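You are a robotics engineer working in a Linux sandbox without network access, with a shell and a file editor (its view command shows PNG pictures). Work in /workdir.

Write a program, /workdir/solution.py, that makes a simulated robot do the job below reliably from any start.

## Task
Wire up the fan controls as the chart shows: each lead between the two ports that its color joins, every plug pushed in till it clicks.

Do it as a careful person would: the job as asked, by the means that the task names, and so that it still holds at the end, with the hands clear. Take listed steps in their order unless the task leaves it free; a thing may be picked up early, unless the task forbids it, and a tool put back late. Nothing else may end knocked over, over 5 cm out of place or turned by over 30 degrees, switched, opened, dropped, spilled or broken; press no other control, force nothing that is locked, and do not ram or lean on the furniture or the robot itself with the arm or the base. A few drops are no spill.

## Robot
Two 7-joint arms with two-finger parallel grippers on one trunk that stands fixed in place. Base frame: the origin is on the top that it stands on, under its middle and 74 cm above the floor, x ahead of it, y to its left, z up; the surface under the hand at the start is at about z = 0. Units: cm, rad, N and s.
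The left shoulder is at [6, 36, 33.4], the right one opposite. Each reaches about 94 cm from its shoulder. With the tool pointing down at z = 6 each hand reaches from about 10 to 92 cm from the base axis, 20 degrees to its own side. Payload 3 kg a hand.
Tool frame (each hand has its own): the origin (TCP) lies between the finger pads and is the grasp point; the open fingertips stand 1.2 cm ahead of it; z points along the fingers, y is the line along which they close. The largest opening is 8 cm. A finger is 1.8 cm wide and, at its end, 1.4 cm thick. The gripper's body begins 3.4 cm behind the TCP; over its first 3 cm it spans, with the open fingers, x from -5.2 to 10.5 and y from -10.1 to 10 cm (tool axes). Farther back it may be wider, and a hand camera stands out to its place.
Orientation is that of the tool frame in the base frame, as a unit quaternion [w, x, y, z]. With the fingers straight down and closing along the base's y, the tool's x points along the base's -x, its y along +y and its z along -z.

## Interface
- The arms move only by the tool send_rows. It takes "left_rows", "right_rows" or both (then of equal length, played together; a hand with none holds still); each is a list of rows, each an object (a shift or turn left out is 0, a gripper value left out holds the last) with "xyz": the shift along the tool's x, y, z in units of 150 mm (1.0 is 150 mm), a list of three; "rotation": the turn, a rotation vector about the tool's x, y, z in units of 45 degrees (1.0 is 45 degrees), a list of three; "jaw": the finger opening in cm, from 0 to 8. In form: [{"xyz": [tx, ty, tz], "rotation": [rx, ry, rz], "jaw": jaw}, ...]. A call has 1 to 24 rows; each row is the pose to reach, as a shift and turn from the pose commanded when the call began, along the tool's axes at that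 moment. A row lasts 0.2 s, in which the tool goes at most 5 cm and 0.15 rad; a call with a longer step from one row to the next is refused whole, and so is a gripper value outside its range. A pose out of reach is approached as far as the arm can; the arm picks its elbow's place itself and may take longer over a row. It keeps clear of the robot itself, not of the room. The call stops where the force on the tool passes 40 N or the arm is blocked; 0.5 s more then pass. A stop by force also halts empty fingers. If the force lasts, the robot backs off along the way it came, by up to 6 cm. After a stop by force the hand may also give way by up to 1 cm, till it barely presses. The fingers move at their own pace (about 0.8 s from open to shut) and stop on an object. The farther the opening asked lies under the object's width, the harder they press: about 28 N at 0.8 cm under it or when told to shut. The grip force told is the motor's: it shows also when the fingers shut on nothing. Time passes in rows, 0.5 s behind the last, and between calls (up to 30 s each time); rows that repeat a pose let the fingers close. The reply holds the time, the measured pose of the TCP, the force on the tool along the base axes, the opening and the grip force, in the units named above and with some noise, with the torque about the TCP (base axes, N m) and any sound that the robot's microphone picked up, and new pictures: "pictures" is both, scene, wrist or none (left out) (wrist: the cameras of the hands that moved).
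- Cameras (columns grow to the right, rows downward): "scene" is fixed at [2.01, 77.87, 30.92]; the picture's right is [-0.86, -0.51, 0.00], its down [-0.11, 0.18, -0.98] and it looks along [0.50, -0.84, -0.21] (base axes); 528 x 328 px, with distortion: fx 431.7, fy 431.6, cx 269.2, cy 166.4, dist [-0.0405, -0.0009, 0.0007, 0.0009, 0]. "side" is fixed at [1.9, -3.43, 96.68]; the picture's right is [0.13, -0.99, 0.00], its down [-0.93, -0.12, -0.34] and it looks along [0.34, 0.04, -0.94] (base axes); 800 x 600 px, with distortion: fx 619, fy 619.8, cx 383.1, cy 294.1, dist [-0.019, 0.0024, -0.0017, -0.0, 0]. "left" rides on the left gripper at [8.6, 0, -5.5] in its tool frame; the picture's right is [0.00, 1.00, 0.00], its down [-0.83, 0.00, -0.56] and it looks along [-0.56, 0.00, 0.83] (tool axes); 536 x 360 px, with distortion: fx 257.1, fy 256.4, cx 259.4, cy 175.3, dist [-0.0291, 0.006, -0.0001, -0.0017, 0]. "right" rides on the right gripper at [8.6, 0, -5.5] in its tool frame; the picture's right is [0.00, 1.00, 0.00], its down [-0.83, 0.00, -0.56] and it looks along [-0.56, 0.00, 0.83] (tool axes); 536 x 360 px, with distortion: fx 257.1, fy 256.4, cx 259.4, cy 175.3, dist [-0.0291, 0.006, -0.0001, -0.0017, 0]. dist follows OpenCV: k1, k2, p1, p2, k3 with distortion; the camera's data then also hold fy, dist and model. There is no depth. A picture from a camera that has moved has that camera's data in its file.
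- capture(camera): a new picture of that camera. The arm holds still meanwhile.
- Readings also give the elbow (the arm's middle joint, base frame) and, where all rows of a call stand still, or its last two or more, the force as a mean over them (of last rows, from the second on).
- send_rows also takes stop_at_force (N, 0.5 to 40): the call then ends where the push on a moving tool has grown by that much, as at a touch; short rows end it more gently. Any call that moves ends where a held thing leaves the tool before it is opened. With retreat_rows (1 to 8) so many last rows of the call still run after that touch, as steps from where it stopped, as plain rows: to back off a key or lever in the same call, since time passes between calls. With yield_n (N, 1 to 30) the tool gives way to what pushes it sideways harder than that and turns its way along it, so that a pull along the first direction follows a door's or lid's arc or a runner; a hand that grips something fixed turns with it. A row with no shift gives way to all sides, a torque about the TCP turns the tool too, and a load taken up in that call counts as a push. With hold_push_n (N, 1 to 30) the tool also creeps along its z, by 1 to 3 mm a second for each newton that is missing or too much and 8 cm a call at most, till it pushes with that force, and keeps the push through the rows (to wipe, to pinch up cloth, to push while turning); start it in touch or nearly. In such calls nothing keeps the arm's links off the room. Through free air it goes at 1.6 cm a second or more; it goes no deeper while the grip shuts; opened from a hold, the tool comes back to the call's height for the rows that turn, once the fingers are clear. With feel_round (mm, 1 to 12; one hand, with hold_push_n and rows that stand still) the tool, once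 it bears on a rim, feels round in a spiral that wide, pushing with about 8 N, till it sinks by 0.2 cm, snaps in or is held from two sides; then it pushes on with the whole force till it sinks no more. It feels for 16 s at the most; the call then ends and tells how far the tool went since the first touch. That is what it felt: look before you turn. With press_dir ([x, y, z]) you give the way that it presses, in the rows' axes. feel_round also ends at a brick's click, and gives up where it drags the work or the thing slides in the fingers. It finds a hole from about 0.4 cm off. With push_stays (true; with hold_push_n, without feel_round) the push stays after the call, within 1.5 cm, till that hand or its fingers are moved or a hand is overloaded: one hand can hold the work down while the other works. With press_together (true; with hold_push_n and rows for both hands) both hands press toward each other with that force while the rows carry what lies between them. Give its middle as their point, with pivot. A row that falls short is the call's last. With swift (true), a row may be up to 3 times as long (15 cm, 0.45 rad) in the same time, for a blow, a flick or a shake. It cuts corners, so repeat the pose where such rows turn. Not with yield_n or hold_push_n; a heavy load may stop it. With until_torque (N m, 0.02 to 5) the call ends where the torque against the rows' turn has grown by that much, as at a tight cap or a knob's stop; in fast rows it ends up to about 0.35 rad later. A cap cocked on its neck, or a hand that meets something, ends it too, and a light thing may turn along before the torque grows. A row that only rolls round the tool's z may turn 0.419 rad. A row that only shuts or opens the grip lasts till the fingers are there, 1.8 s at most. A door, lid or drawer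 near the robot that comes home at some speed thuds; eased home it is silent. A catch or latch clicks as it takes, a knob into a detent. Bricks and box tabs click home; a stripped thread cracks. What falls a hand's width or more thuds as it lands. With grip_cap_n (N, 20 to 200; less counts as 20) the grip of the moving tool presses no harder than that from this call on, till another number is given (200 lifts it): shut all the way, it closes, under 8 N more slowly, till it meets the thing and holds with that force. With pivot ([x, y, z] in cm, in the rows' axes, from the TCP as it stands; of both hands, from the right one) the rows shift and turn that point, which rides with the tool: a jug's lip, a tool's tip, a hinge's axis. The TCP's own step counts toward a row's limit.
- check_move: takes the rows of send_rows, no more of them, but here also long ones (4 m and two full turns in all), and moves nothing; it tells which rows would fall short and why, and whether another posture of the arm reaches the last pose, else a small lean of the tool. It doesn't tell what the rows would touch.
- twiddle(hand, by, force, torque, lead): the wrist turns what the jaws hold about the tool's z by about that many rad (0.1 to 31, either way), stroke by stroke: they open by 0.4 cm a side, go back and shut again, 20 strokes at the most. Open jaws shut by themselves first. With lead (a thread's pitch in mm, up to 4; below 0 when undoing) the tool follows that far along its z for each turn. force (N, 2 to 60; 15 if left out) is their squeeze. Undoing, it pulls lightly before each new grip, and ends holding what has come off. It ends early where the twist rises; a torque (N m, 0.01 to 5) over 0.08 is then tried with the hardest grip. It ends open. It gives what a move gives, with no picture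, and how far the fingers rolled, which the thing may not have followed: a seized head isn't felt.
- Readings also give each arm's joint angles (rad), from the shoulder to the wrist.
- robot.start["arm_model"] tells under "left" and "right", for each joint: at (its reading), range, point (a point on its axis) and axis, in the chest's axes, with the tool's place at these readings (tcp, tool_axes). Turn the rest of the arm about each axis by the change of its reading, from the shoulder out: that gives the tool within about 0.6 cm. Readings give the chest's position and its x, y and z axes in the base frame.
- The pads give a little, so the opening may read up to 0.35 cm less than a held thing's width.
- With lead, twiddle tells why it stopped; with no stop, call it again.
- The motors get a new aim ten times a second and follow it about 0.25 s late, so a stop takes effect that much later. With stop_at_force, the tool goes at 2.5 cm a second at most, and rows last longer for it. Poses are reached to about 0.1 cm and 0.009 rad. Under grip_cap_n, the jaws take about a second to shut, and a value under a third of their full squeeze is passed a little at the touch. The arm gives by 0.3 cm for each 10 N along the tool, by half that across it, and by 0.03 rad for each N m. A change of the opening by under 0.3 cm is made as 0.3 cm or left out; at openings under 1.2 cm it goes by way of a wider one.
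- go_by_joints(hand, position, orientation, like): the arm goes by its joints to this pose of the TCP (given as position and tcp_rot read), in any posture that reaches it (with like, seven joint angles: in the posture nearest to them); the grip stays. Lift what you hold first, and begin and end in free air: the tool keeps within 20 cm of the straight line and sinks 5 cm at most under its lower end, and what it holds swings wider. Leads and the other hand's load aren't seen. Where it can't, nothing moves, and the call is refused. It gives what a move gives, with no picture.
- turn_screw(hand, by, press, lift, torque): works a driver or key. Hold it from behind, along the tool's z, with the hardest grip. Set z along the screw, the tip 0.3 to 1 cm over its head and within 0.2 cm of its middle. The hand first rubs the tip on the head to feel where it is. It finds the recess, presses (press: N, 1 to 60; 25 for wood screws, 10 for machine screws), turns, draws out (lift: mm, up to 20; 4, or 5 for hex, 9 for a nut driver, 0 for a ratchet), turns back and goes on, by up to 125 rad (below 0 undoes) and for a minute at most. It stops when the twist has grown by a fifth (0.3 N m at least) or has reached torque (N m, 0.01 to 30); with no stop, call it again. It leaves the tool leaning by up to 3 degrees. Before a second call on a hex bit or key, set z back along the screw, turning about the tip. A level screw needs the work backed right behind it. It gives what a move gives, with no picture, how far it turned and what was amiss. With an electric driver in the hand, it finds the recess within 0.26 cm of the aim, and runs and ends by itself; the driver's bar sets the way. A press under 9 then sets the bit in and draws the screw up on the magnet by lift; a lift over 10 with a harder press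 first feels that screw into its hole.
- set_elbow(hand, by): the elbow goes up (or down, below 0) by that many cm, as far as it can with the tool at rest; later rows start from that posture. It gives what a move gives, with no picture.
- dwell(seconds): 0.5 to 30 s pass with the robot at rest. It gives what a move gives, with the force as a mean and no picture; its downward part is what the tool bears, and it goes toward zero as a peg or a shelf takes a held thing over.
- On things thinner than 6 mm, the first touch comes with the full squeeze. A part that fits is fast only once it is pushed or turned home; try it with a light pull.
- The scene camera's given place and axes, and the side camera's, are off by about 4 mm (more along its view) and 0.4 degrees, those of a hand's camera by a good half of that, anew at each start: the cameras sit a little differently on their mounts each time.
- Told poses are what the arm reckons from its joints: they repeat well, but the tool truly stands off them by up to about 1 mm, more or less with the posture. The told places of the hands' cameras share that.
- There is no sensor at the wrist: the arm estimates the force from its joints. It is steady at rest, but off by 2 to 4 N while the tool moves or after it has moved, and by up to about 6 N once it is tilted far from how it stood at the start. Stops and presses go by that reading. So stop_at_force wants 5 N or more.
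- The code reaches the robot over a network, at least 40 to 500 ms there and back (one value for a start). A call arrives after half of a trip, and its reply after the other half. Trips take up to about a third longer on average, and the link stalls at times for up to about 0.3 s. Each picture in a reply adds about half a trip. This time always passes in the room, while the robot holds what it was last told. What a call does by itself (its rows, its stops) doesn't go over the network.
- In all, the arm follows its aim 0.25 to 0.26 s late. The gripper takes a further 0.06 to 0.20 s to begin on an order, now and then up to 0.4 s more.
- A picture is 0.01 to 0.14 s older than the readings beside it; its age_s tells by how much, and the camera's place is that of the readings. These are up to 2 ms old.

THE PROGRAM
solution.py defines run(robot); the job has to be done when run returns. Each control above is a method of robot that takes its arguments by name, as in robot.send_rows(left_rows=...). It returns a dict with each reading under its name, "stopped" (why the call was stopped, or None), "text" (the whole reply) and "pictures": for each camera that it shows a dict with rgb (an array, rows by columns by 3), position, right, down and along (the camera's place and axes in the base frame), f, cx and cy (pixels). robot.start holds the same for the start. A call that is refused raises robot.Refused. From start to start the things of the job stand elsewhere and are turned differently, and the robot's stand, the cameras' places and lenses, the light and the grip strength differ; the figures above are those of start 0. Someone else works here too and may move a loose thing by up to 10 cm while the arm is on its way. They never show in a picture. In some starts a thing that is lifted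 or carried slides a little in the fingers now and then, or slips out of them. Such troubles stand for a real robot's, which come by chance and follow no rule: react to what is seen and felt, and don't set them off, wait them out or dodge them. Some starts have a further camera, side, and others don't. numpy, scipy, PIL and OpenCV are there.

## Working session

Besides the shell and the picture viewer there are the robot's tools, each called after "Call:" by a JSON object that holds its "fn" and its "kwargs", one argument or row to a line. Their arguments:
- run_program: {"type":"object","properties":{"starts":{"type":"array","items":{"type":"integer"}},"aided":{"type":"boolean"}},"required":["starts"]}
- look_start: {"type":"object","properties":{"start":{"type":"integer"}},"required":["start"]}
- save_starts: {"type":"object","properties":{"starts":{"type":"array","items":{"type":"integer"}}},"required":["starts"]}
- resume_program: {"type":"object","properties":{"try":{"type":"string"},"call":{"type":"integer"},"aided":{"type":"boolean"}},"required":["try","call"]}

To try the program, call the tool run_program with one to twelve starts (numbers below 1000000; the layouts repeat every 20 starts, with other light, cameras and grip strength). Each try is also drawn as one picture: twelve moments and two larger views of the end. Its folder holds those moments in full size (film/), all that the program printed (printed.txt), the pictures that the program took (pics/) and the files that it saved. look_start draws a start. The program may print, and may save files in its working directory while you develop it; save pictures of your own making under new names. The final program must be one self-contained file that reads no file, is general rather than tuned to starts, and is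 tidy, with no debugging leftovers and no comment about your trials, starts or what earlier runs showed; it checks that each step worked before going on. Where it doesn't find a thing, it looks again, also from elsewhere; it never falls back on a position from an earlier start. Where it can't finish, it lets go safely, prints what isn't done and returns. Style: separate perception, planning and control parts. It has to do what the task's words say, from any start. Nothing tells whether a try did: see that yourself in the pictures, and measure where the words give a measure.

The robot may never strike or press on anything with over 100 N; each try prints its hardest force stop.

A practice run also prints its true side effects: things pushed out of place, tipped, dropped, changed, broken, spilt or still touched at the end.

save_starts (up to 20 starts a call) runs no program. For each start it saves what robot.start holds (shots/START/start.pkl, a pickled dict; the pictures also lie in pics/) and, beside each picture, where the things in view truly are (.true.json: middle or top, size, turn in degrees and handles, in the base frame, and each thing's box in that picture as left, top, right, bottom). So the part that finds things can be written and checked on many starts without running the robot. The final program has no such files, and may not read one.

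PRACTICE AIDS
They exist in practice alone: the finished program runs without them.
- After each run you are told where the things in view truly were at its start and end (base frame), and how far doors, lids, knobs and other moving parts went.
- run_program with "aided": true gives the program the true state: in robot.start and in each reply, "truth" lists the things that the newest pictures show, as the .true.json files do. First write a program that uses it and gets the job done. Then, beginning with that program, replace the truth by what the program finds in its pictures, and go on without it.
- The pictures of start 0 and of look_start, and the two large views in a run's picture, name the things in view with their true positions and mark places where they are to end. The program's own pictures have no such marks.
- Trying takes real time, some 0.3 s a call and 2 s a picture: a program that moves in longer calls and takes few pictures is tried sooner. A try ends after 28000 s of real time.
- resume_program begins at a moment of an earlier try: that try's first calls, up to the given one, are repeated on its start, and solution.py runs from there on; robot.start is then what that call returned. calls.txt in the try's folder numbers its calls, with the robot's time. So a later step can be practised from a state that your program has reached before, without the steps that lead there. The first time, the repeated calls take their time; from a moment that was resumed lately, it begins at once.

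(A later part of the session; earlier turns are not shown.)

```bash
_wrap(Arm, "send", lambda a, r, t, rows, **k: _S[0] is not None and log("      push", a.pose[:3] - _S[0][:3], a.read("force"), a.read("width")))
_wrap(Job, "let_go", None, lambda j: _S.__setitem__(0, None))
_wrap(Job, "learn_camera", lambda j, r, t, v: log("camera", j.arm.hand, j.arm.mount[:3], np.degrees(j.arm.mount[3:]), j.scene.ports[[0, 8, 9], :2].ravel(), "pads", j.arm.pads.sum()))
_wrap(Job, "__init__", lambda j, r, t, robot: _J.__setitem__(0, j))
_run = run
def run(robot):
    t = time.time()
    try: _run(_Robot(robot))
    except Exception:
        log(traceback.format_exc()); builtins.print(traceback.format_exc()[-700:])
    j = _J[0]
    pickle.dump(dict(pics=_PICS, states=_STATES, pads={h: a.pads for h, a in j.arms.items()}), open("dbg.pkl", "wb"))
    builtins.print(f"real {time.time() - t:.0f} s, cpu {time.process_time():.0f} s")
E
cat > build.sh <<'E'
#!/bin/bash
cd /workdir
if [ "$1" = final ]; then cat src/00_head.py src/10_perception.py src/20_planning.py src/30_control.py > solution.py
else cat src/00_head.py src/10_perception.py src/20_planning.py src/30_control.py src/90_debug.py $2 > solution.py; fi
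python -m py_compile solution.py && wc -l solution.py
E
chmod +x build.sh; ./build.sh
cat > dev/lib.py <<'E'
import sys,time,pickle,json,glob,os
sys.path.insert(0,'/workdir/dev')
exec(''.join(open('/workdir/src/'+f).read() for f in ('00_head.py','10_perception.py','20_planning.py','30_control.py')))
np.set_printoptions(precision=2,suppress=True,linewidth=220)
E
cat > dev/tplan.py <<'E'
exec(open('/workdir/dev/lib.py').read())
from data import load
def mk(e,tint=None): return View(e['pic'],*e['tool'],e['width'],tint)
W=('red','red','black','blue','blue','black','green','yellow','yellow','green')
for s,L in load().items():
    st=pickle.load(open(f'shots/{s}/start.pkl','rb'))
    V=[mk(e) for e in L[:3]]; P=find_ports(V); ch=find_chart(V)
    for v in V: v.hide(ch.corners())
    sc=Scene(P,W,ch,views=V,plugs=[p for c in COLOURS for p in find_plugs(V,c)[:2]])
    arms={}
    for h in SIDES:
        c=Chain(st,h); m=Mover(c,np.array(st[h+'_joint angles']),np.array([*st[h+'_position'],0,0])); m=m.after(Room([]),[park_pose(c.side)],8); arms[h]=(m,Room([],P,ch))
        if s==1: print(h,m.joints,[bool(m.route(arms[h][1],p)[0]) for p in survey_poses(c.side)+search_poses(c.side)+calibration_poses(c.side,P)])
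    t=time.time(); m=choose_move(sc,arms)
    print(s,'%.1f'%(time.time()-t),m and (m.hand,round(m.cost,1),m.plug.colour,m.plug.centre,m.port,m.towards,m.by,m.stroke),[round(pick_room(arms['left'][1],p),1).item() for p in sc.plugs])
E
python dev/tplan.py
```

```text
1489 solution.py
left [ 0.15 -1.21 -0.07  2.56 -0.06  1.79  0.11] [True, True, True, True, True, True, False, True, True, True]
right [ 0.07 -1.21 -0.03  2.57 -0.03  1.79  0.05] [True, True, True, True, True, True, False, True, True, True]
1 2.6 ('right', np.float64(0.1), 'blue', array([34.57, 10.76,  0.39]), 3, array([ 40.04, -14.08,   0.  ]), None, None) [1.2, 1.6, -4.8, -1.2, 0.4, 0.5, 0.8, 0.7, 0.8, 0.1]
3 2.1 ('right', np.float64(0.5), 'red', array([42.32, 20.71,  0.32]), 1, array([36.04, -5.63,  0.  ]), None, None) [0.9, 1.4, -4.1, 0.2, -0.7, 0.6, 1.0, 0.8, -0.6, 0.4]
4 2.6 ('right', np.float64(0.2), 'red', array([36.73, 24.53,  0.69]), 1, array([37.52, -5.06,  0.  ]), None, None) [0.9, 1.4, -2.9, -3.4, 1.2, 1.6, 0.5, 1.0, -0.9, 0.9]
5 2.2 ('right', np.float64(0.7), 'blue', array([33.52, 21.63,  0.26]), 3, array([ 35.36, -14.63,   0.  ]), None, None) [1.0, 1.7, -0.5, -3.1, 0.8, 1.0, 0.5, 0.5, 1.8, -2.0]
6 2.2 ('right', np.float64(0.9), 'blue', array([34.4 , 21.82,  0.2 ]), 3, array([ 32.21, -14.44,   0.  ]), None, None) [1.3, -0.0, -4.0, -0.4, -0.3, 0.7, -0.3, 0.4, -0.1, 0.5]
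9 9.9 ('left', np.float64(2.1), 'blue', array([ 34.3 , -17.41,   0.57]), 3, array([35.46, 12.46,  3.16]), None, None) [1.7, 2.7, -3.4, -3.3, 0.9, 0.8, 1.3, 1.0, -0.2]
11 1.7 ('right', np.float64(0.5), 'red', array([41.14, 22.52,  0.98]), 1, array([37.72, -4.79,  0.  ]), None, None) [2.6, 3.2, -4.3, -2.7, 1.0, 1.5, 1.3, 1.3, 0.7, -6.7]
14 1.9 ('right', np.float64(0.4), 'red', array([38.81, 20.66,  0.72]), 1, array([36.78, -5.61,  0.  ]), None, None) [0.7, 2.3, -4.5, -1.3, 0.8, 1.2, 1.1, 4.2, -1.8, -0.4]
16 2.7 ('right', np.float64(0.5), 'red', array([41.71, 20.8 ,  0.76]), 1, array([37.26, -5.2 ,  0.  ]), None, None) [2.0, 1.5, -2.2, -0.6, 1.5, 1.5, 1.3, 1.4, -0.2, 0.5]
19 2.9 ('left', np.float64(0.6), 'blue', array([ 33.07, -23.43,   0.58]), 4, array([34.37, 12.83,  0.  ]), None, None) [2.8, 1.6, -2.2, -2.9, 1.2, 1.0, 0.9, 0.3, 0.5, 0.8]
```

```bash
cd /workdir && ls && wc -l src/* && cat build.sh && cat src/00_head.py
```

```text
__pycache__
build.sh
dev
pics
runs
shots
solution.py
src
start0
tmp
  122 src/00_head.py
  416 src/10_perception.py
  533 src/20_planning.py
  344 src/30_control.py
   74 src/90_debug.py
 1489 total
#!/bin/bash
cd /workdir
if [ "$1" = final ]; then cat src/00_head.py src/10_perception.py src/20_planning.py src/30_control.py > solution.py
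else cat src/00_head.py src/10_perception.py src/20_planning.py src/30_control.py src/90_debug.py $2 > solution.py; fi
python -m py_compile solution.py && wc -l solution.py
"""Wire up the fan controls as the chart shows.

The hand cameras find the ports, the chart and the plugs. Each plug is taken
from above near its rear end, turned pin down and pushed into a port of its
colour till it clicks. Lengths are in cm, angles in rad and forces in N.
"""
from copy import copy
from dataclasses import dataclass, field
from itertools import product

import cv2
import numpy as np
from scipy import ndimage
from scipy.optimize import least_squares
from scipy.spatial.transform import Rotation

rad = np.radians
X, Y, Z = np.eye(3)

# The parts' sizes.
PLUG_RADIUS = 0.65
PLUG_HALF = 1.3                 # half the length of a plug's body
PIN = 1.0
BOOT = 1.0
CABLE_RADIUS = 0.2
BOX_TOP = 3.2
BOX_HALF_DEPTH = 3.5
PORT_PITCH = 5.0
CHART_HALF_WIDTH = 21.0
CHART_LENGTH = 30.4
CHART_DEPTH = 19.3
CHART_SLOPE = rad(59)

# The ports as the chart lists them: the row from left to right, then the lamp.
PORT_NAMES = ("supply OUT", "wall LINE", "wall FAN", "wall LIGHT", "receiver LIGHT IN",
              "receiver FAN IN", "receiver LIGHT OUT", "receiver FAN OUT", "motor POWER",
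              "lamp POWER")
# Each box: its first port, its last port and how far it reaches past them.
BOXES = ((0, 0, 3.5), (1, 3, 2.5), (4, 7, 2.5), (8, 8, 3.0), (9, 9, 3.0))
COLOURS = ("red", "black", "blue", "green", "yellow")


# ----------------------------------------------------------------------------
# Geometry
# ----------------------------------------------------------------------------

def unit(vector):
    return np.asarray(vector, float) / np.linalg.norm(vector)


def heading(angle):
    return np.array([np.cos(angle), np.sin(angle), 0.0])


def bearing(vector):
    return np.arctan2(vector[1], vector[0])


def wrap(angle):
    return (angle + np.pi) % (2 * np.pi) - np.pi


def across(axis):
    """Two unit vectors at right angles to the axis and to each other."""
    first = unit(np.cross(axis, Z if abs(axis[2]) < 0.8 else X))
    return first, np.cross(axis, first)


def grid(*ranges):
    return np.array(list(product(*ranges)), float)


def box_distance(points, low, high):
    """Signed distance from points to a box that lies along their axes."""
    gap = np.maximum(np.subtract(low, points), np.subtract(points, high))
    return np.linalg.norm(np.maximum(gap, 0), axis=-1) + np.minimum(gap.max(axis=-1), 0)


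@dataclass
class Plug:
    colour: str
    centre: np.ndarray
    axis: np.ndarray            # from the cable towards the pin
    match: float = 0.0

    @property
    def tip(self):
        return self.centre + (PLUG_HALF + PIN) * self.axis

    @property
    def rear(self):
        return self.centre - PLUG_HALF * self.axis


@dataclass
class Chart:
    foot: np.ndarray            # the middle of the board's lower edge
    yaw: float

    @property
    def axes(self):
        """Rows: away from the robot, to the left, up."""
        return np.array([heading(self.yaw), heading(self.yaw + np.pi / 2), Z])

    def face(self, left, up):
        """Points on the board, so far left of its middle and so far up its slope."""
        left, up = np.broadcast_arrays(left, up)
        local = np.stack([up * np.cos(CHART_SLOPE), left, up * np.sin(CHART_SLOPE)], axis=-1)
        return self.foot + local @ self.axes

    def corners(self):
        sides = (-CHART_HALF_WIDTH, CHART_HALF_WIDTH)
        board = grid(sides, (0, CHART_LENGTH))
        base = self.foot + grid((CHART_DEPTH,), sides, (0,)) @ self.axes
        return np.vstack([self.face(*board.T), base])

    def distance(self, points):
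        ahead, left, up = np.moveaxis((points - self.foot) @ self.axes.T, -1, 0)
        front = up * np.cos(CHART_SLOPE) - ahead * np.sin(CHART_SLOPE)
        body = np.maximum.reduce([front, up - CHART_LENGTH * np.sin(CHART_SLOPE), -ahead])
        side = np.abs(left) - CHART_HALF_WIDTH
        return np.where(np.minimum(body, side) > 0, np.hypot(body, side), np.maximum(body, side))
```

```bash
cd /workdir && cat src/10_perception.py
```

```text
# ----------------------------------------------------------------------------
# Perception
# ----------------------------------------------------------------------------

# Log colour ratios (red to green, blue to yellow) with the table's taken as zero:
# for each colour, the background nearest to it and the colour itself.
NEUTRAL = np.array([-0.08, 0.27])
HUES = {"red": ((0, 0), (1.0, -0.4)), "green": ((0, 0), (-0.92, 0.07)),
        "yellow": ((0, 0), (0.06, -1.1)), "blue": (NEUTRAL, (-0.55, 1.19))}


class View:
    """One picture of a hand camera, freed of distortion."""

    def __init__(self, picture, tool_position, tool_axes, opening, table_tint=None):
        self.origin = np.array(picture["position"], float)
        self.axes = np.column_stack([picture["right"], picture["down"], picture["along"]])
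        self.focal = picture["f"]
        self.lens = np.array([[picture["f"], 0, picture["cx"]],
                              [0, picture.get("fy", picture["f"]), picture["cy"]], [0, 0, 1]])
        rgb = cv2.undistort(np.asarray(picture["rgb"], np.float32), self.lens,
                            np.array(picture.get("dist", np.zeros(5)), float))
        self.shape = rgb.shape[:2]
        self.value = rgb.max(axis=2) + 4
        logs = np.log(cv2.GaussianBlur(rgb, (0, 0), 0.6) + 4)
        self.tint = np.dstack([logs[..., 0] - logs[..., 1], logs[..., 2] - logs[..., :2].mean(2)])
        self.tool_position, self.tool_axes = tool_position, tool_axes
        self.clear = self._beside_fingers(opening)
        self.table_tint = self._table_tint() if table_tint is None else table_tint
        self.tint -= self.table_tint
        self._shares = {}

    def remount(self, mount):
        """Correct the told place of the camera by a shift and a turn along its own axes."""
        self.origin = self.origin + self.axes @ mount[:3]
        self.axes = self.axes @ Rotation.from_rotvec(mount[3:]).as_matrix()

    def in_tool_frame(self):
        view = copy(self)
        view.origin = (self.origin - self.tool_position) @ self.tool_axes
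        view.axes = self.tool_axes.T @ self.axes
        view._shares = {}
        return view

    def _beside_fingers(self, opening):
        fingers = np.zeros(self.shape, bool)
        for side in (-1, 1):
            tip = grid((-1.0, 1.0), side * (opening / 2 + np.array([-0.3, 1.6])), (-0.8, 1.45))
            root = grid((-1.3, 1.3), side * (opening / 2 + np.array([0.2, 3.2])), (-4.2,))
            for part in (tip, np.vstack([tip[::2], root])):
                fingers |= self.outline(self.tool_position + part @ self.tool_axes.T, 3)
        return ~fingers

    def _table_tint(self):
        tints = self.sample(self.tint, grid(np.arange(31, 50), np.arange(-20, 36), (0,)))
        return np.nanmedian(tints, axis=0)

    def depth(self, points):
        return (points - self.origin) @ self.axes[:, 2]

    def pixels(self, points):
        local = (points - self.origin) @ self.axes @ self.lens.T
        return local[..., :2] / np.maximum(local[..., 2:], 0.05)

    def ray(self, pixel):
        return unit(self.axes @ np.linalg.solve(self.lens, [pixel[0], pixel[1], 1]))

    def at_height(self, pixel, height):
        ray = self.ray(pixel)
        return self.origin + np.multiply.outer((height - self.origin[2]) / min(ray[2], -0.05), ray)

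    def outline(self, points, grow=0):
        """The pixels that the points' convex hull covers."""
        mask = np.zeros(self.shape, np.uint8)
        hull = cv2.convexHull(np.clip(self.pixels(points), -2e4, 2e4).round().astype(np.int32))
        cv2.fillConvexPoly(mask, hull, 1)
        return cv2.dilate(mask, np.ones((2 * grow + 1,) * 2, np.uint8)) > 0

    def sample(self, image, points):
        """The image's values where the points show; NaN where they don't."""
        pixels = self.pixels(points).astype(np.float32).reshape(-1, 2)
        rows = -(-len(pixels) // 1000)
        where = np.resize(pixels, (rows * 1000, 2)).reshape(rows, 1000, 2)
        known = np.where(self.clear.reshape(self.shape + (1,) * (image.ndim - 2)), image, np.nan)
        values = cv2.remap(known.astype(np.float32), where, None, cv2.INTER_LINEAR,
                           borderValue=(np.nan,) * 4)
        values = values.reshape((-1,) + image.shape[2:])[:len(pixels)]
        return values.reshape(points.shape[:-1] + image.shape[2:])

    def hide(self, points, grow=2):
        self.clear = self.clear & ~self.outline(points, grow)

    def share(self, colour):
        """For each pixel, how much of it has that colour, from 0 to 1."""
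        if colour not in self._shares:
            self._shares[colour] = self._black() if colour == "black" else self._hue(colour)
        return self._shares[colour]

    def _hue(self, colour):
        ground, hue = np.array(HUES[colour], np.float32)
        offset, way = self.tint - ground, unit(hue - ground)
        along, aside = offset @ way, np.abs(offset @ [-way[1], way[0]])
        amount = np.clip((along / np.linalg.norm(hue - ground) - 0.16) / 0.44, 0, 1)
        return (amount * np.clip((0.12 + 0.75 * along - aside) / 0.15, 0, 1)).astype(np.float32)

    def _black(self):
        size = int(2.8 * self.focal / max(self.origin[2] - 2, 8)) | 1
        kernel = cv2.getStructuringElement(cv2.MORPH_ELLIPSE, (size, size))
        ground = cv2.morphologyEx(cv2.GaussianBlur(self.value, (0, 0), 1), cv2.MORPH_CLOSE, kernel)
        return self.darkness(ground)

    def darkness(self, ground):
        grey = np.clip((0.55 - np.linalg.norm(self.tint - NEUTRAL, axis=2)) / 0.2, 0, 1)
        return (np.clip((0.85 - self.value / ground) / 0.4, 0, 1) * grey).astype(np.float32)


def mean_known(values, axis=0, fill=0.0):
    known = np.isfinite(values)
    count = known.sum(axis=axis)
    return np.where(count > 0, np.where(known, values, 0).sum(axis=axis) / np.maximum(count, 1), fill)


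def ring_score(view, points):
    """How well a gold ring round a dark hole shows at each of the points."""
    def circle(image, radius):
        offsets = np.array([radius * heading(a) for a in np.arange(12) * np.pi / 6])
        return view.sample(image, points[..., None, :] + offsets)

    gold = np.clip(-view.tint[..., 1], -0.25, 0.6)
    light = np.log(view.value)
    ring = np.sort(circle(gold, 0.58) - circle(gold, 1.12), axis=-1)[..., :9].mean(axis=-1)
    hole = np.median(circle(light, 0.58), axis=-1) - circle(light, 0.12).mean(axis=-1)
    return np.clip(ring / 0.6, 0, 1) * np.clip(0.3 + hole, 0, 1.3)


def find_ring(views, near, reach=1.0):
    """The middle of the port's ring near that point, and how well it shows."""
    for step in (reach / 5, reach / 20):
        offsets = np.arange(-5, 6) * step
        points = near + grid(offsets, offsets, (0,))
        scores = mean_known(np.array([ring_score(view, points) for view in views]))
        weights = np.maximum(scores - 0.85 * scores.max(), 0) + 1e-9
        near = weights @ points / weights.sum()
    return near, scores.max()


def find_ports(views):
    """The ten ports in the chart's order, or None."""
    step = 0.25
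    xs, ys = np.arange(14, 52, step), np.arange(-44, 44, step)
    points = np.dstack([*np.meshgrid(xs, ys, indexing="ij"), np.full((len(xs), len(ys)), BOX_TOP)])
    scores = np.nan_to_num([ring_score(view, points) for view in views]).max(axis=0)
    peaks = (scores == ndimage.maximum_filter(scores, 9)) & (scores > 0.3)
    rings = points[peaks][np.argsort(-scores[peaks])[:24]]
    if len(rings) < 7:
        return None

    def near_line(first, second):
        return np.abs(np.cross(rings - first, unit(second - first))[:, 2]) < 0.7

    in_row = max((near_line(a, b) for a, b in product(rings, rings) if a[1] > b[1] + 10),
                 key=np.sum, default=None)
    if in_row is None or in_row.all() or in_row.sum() < 6:
        return None
    slope, offset = np.polyfit(rings[in_row, 1], rings[in_row, 0], 1)
    ys = ys[::-1]
    line = np.column_stack([offset + slope * ys, ys, np.full(len(ys), BOX_TOP)])
    rows = np.round((line[:, 0] - xs[0]) / step).astype(int).clip(0, len(xs) - 1)
    along = ndimage.maximum_filter(scores, (5, 1))[rows, np.arange(len(ys))[::-1]]
    places = arrange_row(ndimage.gaussian_filter1d(along, 1), step)
    ports = np.vstack([line[places], rings[~in_row][0]])
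    found = [find_ring(views, port) for port in ports]
    for first, last, _ in BOXES:
        shifts = [found[i][0] - ports[i] for i in range(first, last + 1) if found[i][1] > 0.2]
        if 2 * len(shifts) <= last - first:
            return None
        ports[first:last + 1] += np.median(shifts, axis=0)
    return ports


def arrange_row(scores, step):
    """The places along the row that suit the boxes' pattern of ports best."""
    best = {place: (score, [place]) for place, score in enumerate(scores)}
    for port in range(1, 9):
        new_box = any(port == first for first, _, _ in BOXES)
        gaps = range(int(6 / step), int(14 / step)) if new_box else [round(PORT_PITCH / step)]
        reached = {}
        for (place, (total, path)), gap in product(best.items(), gaps):
            there = place + gap
            if there < len(scores) and total + scores[there] > reached.get(there, (-1,))[0]:
                reached[there] = (total + scores[there], path + [there])
        best = reached
    return max(best.values())[1]


def calibrate(views, ports):
    """How the camera truly sits on its mount, and the ports, from rings seen from several sides."""
    sights = []
    for view, (index, port) in product(views, enumerate(ports)):
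        ring, score = find_ring([view], port, 1.2)
        if score > 0.45:
            sights.append((view, index, view.pixels(ring)))
    box_of = [box for box, (first, last, _) in enumerate(BOXES) for _ in range(first, last + 1)]

    def shifted(values):
        return ports + np.pad(values[6:].reshape(-1, 2), ((0, 0), (0, 1)))

    def misfit(values):
        turn, places = Rotation.from_rotvec(values[3:6]).as_matrix(), shifted(values)
        errors = [values[:3] / 0.2, values[3:6] / rad(0.3), values[6:]]
        errors += [(places - ports)[i + 1, :2] / 0.1 - (places - ports)[i, :2] / 0.1
                   for i in range(len(ports) - 1) if box_of[i] == box_of[i + 1]]
        for view, index, pixel in sights:
            local = ((places[index] - view.origin) @ view.axes - values[:3]) @ turn @ view.lens.T
            errors.append((local[:2] / local[2] - pixel) / np.hypot(0.4, 0.07 * view.focal / local[2]))
        return np.concatenate(errors)

    values = least_squares(misfit, np.zeros(6 + 2 * len(ports)), loss="soft_l1", x_scale="jac").x
    return values[:6], shifted(values)


def find_chart(views, near=None):
    """Where the chart stands, from the outline of its pale board; None if it doesn't show."""
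    edge, rise = np.linspace(-20, 20, 17), np.linspace(1, 15, 8)
    inside = np.vstack([grid(edge, (0.35,)), grid((-20.65, 20.65), rise), grid(edge[::2], (3.5, 22))])
    sides = grid((-21.35, 21.35), rise)
    before = grid((-0.35, -1.2), edge, (-0.25,))
    pales = [np.clip(1.6 - np.linalg.norm(view.tint - NEUTRAL * 0.9, axis=2) / 0.15, 0, 1)
             for view in views]
    origin = Chart(np.zeros(3), 0.0)
    marks = np.vstack([origin.face(*inside.T), origin.face(*sides.T), before])
    signs = np.where(np.arange(len(marks)) < len(inside), 1, -1)

    def best_of(guesses, blur):
        turns = Rotation.from_rotvec(np.outer(guesses[:, 2], Z)).as_matrix()
        points = marks @ turns.transpose(0, 2, 1) + (guesses * [1, 1, 0] + 0.25 * Z)[:, None]
        seen = mean_known(np.array([view.sample(cv2.GaussianBlur(pale, (0, 0), blur), points)
                                    for view, pale in zip(views, pales)]), fill=0.5)
        scores = ((2 * seen - 1) * signs).mean(axis=1)
        return guesses[scores.argmax()], scores.max()

    if near is None:
        guess, _ = best_of(grid(np.arange(41, 60, 1.2), np.arange(-20, 28, 1.5),
                                rad(np.arange(-18, 19, 3))), 4)
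    else:
        guess = np.array([*near.foot[:2], near.yaw])
    for scale, blur in ((1, 2), (0.35, 1), (0.12, 1)):
        steps = np.arange(-3, 4) * scale
        guess, score = best_of(guess + grid(0.5 * steps, 0.7 * steps, rad(steps)), blur)
    return Chart(np.array([guess[0], guess[1], 0.25]), guess[2]) if score > 0.45 else None


def read_chart(view, chart):
    """The colour of the line that ends at each port, or None.

    A scan across the board that cuts nine lines gives the row's ports from left to
    right. The line that has only one end in the row leads to the lamp.
    """
    step = 0.1
    lefts = np.arange(CHART_HALF_WIDTH - 0.5, 0.5 - CHART_HALF_WIDTH, -step)
    readings = []
    for up in np.arange(5, CHART_LENGTH - 5, 0.25):
        points = chart.face(lefts[:, None], up + np.linspace(-0.7, 0.7, 5))
        shares = np.array([view.sample(view.share(colour), points).min(axis=1) for colour in COLOURS])
        if np.isnan(shares).any():
            continue
        runs = ndimage.find_objects(ndimage.label(shares.max(axis=0) > 0.5)[0])
        row = [COLOURS[shares[:, run].sum(axis=1).argmax()] for run, in runs
               if (run.stop - run.start) * step > 0.35]
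        single = [colour for colour in COLOURS if row.count(colour) == 1]
        if len(row) == 9 and len(single) == 1 and max(map(row.count, COLOURS)) == 2:
            readings.append(tuple(row + single))
    return max(readings, key=readings.count) if len(readings) >= 3 else None


RIM = np.array([(np.cos(a), np.sin(a)) for a in np.arange(16) * np.pi / 8])
# A plug's parts, each as two rims (place along the axis, radius): body, boot, cable.
PLUG_PARTS = (((PLUG_HALF, PLUG_RADIUS), (-PLUG_HALF, PLUG_RADIUS)),
              ((-PLUG_HALF, 0.38), (-PLUG_HALF - BOOT, 0.27)),
              ((-PLUG_HALF, CABLE_RADIUS), (-PLUG_HALF - BOOT - 2, CABLE_RADIUS)))


def silhouette(view, centre, axis, pixels, parts=PLUG_PARTS):
    """How far, in pixels, each of these pixels lies outside a plug's outline."""
    rim = RIM @ across(axis)
    outside = np.full(len(pixels), np.inf)
    for part in parts:
        points = np.vstack([centre + along * axis + radius * rim for along, radius in part])
        corners = view.pixels(points)
        hull = corners[cv2.convexHull(corners.astype(np.float32), returnPoints=False)[:, 0]]
        edges = np.roll(hull, -1, axis=0) - hull
        normals = edges[:, ::-1] * [1, -1] / (np.linalg.norm(edges, axis=1)[:, None] + 1e-9)
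        outside = np.minimum(outside, (pixels @ normals.T - (hull * normals).sum(axis=1)).max(axis=1))
    return outside


def fit_plug(views, guess, trust=(0.02, 0.02, 0.3, 0.05, 0.6), rounds=(0.3, 0.0)):
    """The plug near the guess whose outline suits the pictures best.

    trust weighs a shift along x, y and z and the two turns against the pictures.
    """
    plug = guess
    for blur in rounds:
        patches = [patch for view in views if (patch := plug_patch(view, plug, blur))]
        if not patches:
            return Plug(guess.colour, guess.centre, guess.axis)
        tilts = np.array(across(guess.axis))

        def pose(change):
            return guess.centre + change[:3], unit(guess.axis + change[3:] @ tilts)

        def covers(change):
            return np.concatenate([np.clip(0.5 - silhouette(view, *pose(change), pixels) / soft, 0, 1)
                                   for view, pixels, _, soft, _ in patches])

        seen = np.concatenate([patch[2] for patch in patches])
        weight = np.concatenate([np.full(len(patch[2]), patch[4]) for patch in patches])
        start = np.concatenate([plug.centre - guess.centre, tilts @ plug.axis / (plug.axis @ guess.axis)])
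        change = least_squares(
            lambda change: np.concatenate([weight * (covers(change - 1) - seen), trust * (change - 1)]),
            start + 1, diff_step=5e-3, max_nfev=10, xtol=2e-3, ftol=1e-3).x - 1
        cover = covers(change)
        plug = Plug(guess.colour, *pose(change))
        plug.match = weight**2 @ np.minimum(cover, seen) / (weight**2 @ np.maximum(cover, seen) + 0.05)
    return plug


def plug_patch(view, plug, blur):
    """The pixels round a plug: view, places, colour shares, edge width and weight."""
    if view.depth(plug.centre) < 4:
        return None
    scale = view.focal / view.depth(plug.centre)
    reach = PLUG_HALF + BOOT + 0.3 + blur
    rim = RIM @ across(plug.axis) * (PLUG_RADIUS + 0.4 + blur)
    near = view.outline(plug.centre + np.vstack([rim + reach * plug.axis, rim - reach * plug.axis]))
    stride = max(1, round(scale / 12))
    rows, columns = np.nonzero((near & view.clear)[::stride, ::stride])
    rows, columns = rows * stride, columns * stride
    if len(rows) * stride**2 < 2 * scale**2:
        return None
    share = view.share(plug.colour)
    if blur:
        share = cv2.GaussianBlur(share, (0, 0), 0.6 * blur * scale)
    return (view, np.column_stack([columns, rows]).astype(float), share[rows, columns],
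            2.0 + 1.8 * blur * scale, stride / scale)


def thick_blobs(view, colour):
    """The patches of that colour that are as thick as a plug: middle and long way, in pixels."""
    thickness = cv2.distanceTransform((view.share(colour) > 0.5).astype(np.uint8), cv2.DIST_L2, 5)
    scale = view.focal / view.origin[2]
    labels, _ = ndimage.label((thickness > 0.43 * scale) & view.clear, np.ones((3, 3)))
    for label, box in enumerate(ndimage.find_objects(labels), 1):
        pixels = (np.argwhere(labels[box] == label) + [box[0].start, box[1].start])[:, ::-1]
        if 0.15 * scale**2 < len(pixels) < 5 * scale**2:
            middle = pixels.mean(axis=0)
            yield middle, np.linalg.svd(pixels - middle, full_matrices=False)[2][0]


def find_plugs(views, colour, skip=()):
    """The plugs of that colour, the clearest first, but for those near the points in skip."""
    heights = np.arange(PLUG_RADIUS, 14, 0.25)
    blurred = [cv2.GaussianBlur(view.share(colour), (0, 0), 0.3 * view.focal / view.origin[2])
               for view in views]
    guesses = []
    for view in views:
        for middle, way in thick_blobs(view, colour):
            line = view.at_height(middle, heights)
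            support = np.array([other.sample(share, line) for other, share in zip(views, blurred)])
            scores = (np.nan_to_num(support, nan=0.6) - 0.6).sum(axis=0) - 0.015 * heights
            best = scores.argmax()
            axis = unit(view.at_height(middle + way, heights[best]) - line[best])
            guesses.append((scores[best], Plug(colour, line[best], axis)))
    plugs, tried = [], list(skip)
    for score, guess in sorted(guesses, key=lambda entry: -entry[0])[:10]:
        if score < 0.1 or any(np.linalg.norm(guess.centre - point) < 1.3 for point in tried):
            continue
        axes = [guess.axis, -guess.axis] + [-Z] * int(guess.centre[2] > 1.6)
        plug = max((fit_plug(views, Plug(colour, guess.centre, axis)) for axis in axes),
                   key=lambda plug: plug.match)
        if plug.match > 0.58 and all(np.linalg.norm(plug.centre - point) > 1.1 for point in tried):
            plugs.append(plug)
            tried.append(plug.centre)
    return sorted(plugs, key=lambda plug: -plug.match)


def pad_mask(view):
    """The pixels of the finger pads, in a picture of the empty fingers before the table."""
    dark = (view.darkness(np.median(view.value)) > 0.5) & ~view.clear
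    dark = cv2.morphologyEx(dark.astype(np.uint8), cv2.MORPH_OPEN, np.ones((3, 3), np.uint8))
    return cv2.dilate(dark, np.ones((5, 5), np.uint8)) > 0


def find_held(view, pads, guess):
    """The plug between the fingers, in the tool's frame."""
    local = view.in_tool_frame()
    local.clear = ~pads
    if guess.colour == "black":
        ground = np.percentile(local.sample(view.value, grid((0,), (0,), np.linspace(-1.8, 0.4, 12)))
                               .clip(0), 80)
        local._shares["black"] = view.darkness(ground if np.isfinite(ground) else np.median(view.value))
    else:
        local._shares[guess.colour] = view.share(guess.colour)
    return fit_plug([local], guess, trust=(0.15, 0.05, 0.02, 0.6, 0.1))


def cable_cover(views, points, colours=COLOURS):
    """For each point, how surely a lead of one of these colours lies there."""
    covers = []
    for colour in colours:
        shares = np.array([view.sample(view.share(colour), points) for view in views])
        least = np.nan_to_num(shares, nan=1.0).min(axis=0)
        covers.append(np.where(np.isfinite(shares).any(axis=0), least, 0))
    return np.max(covers, axis=0)
```

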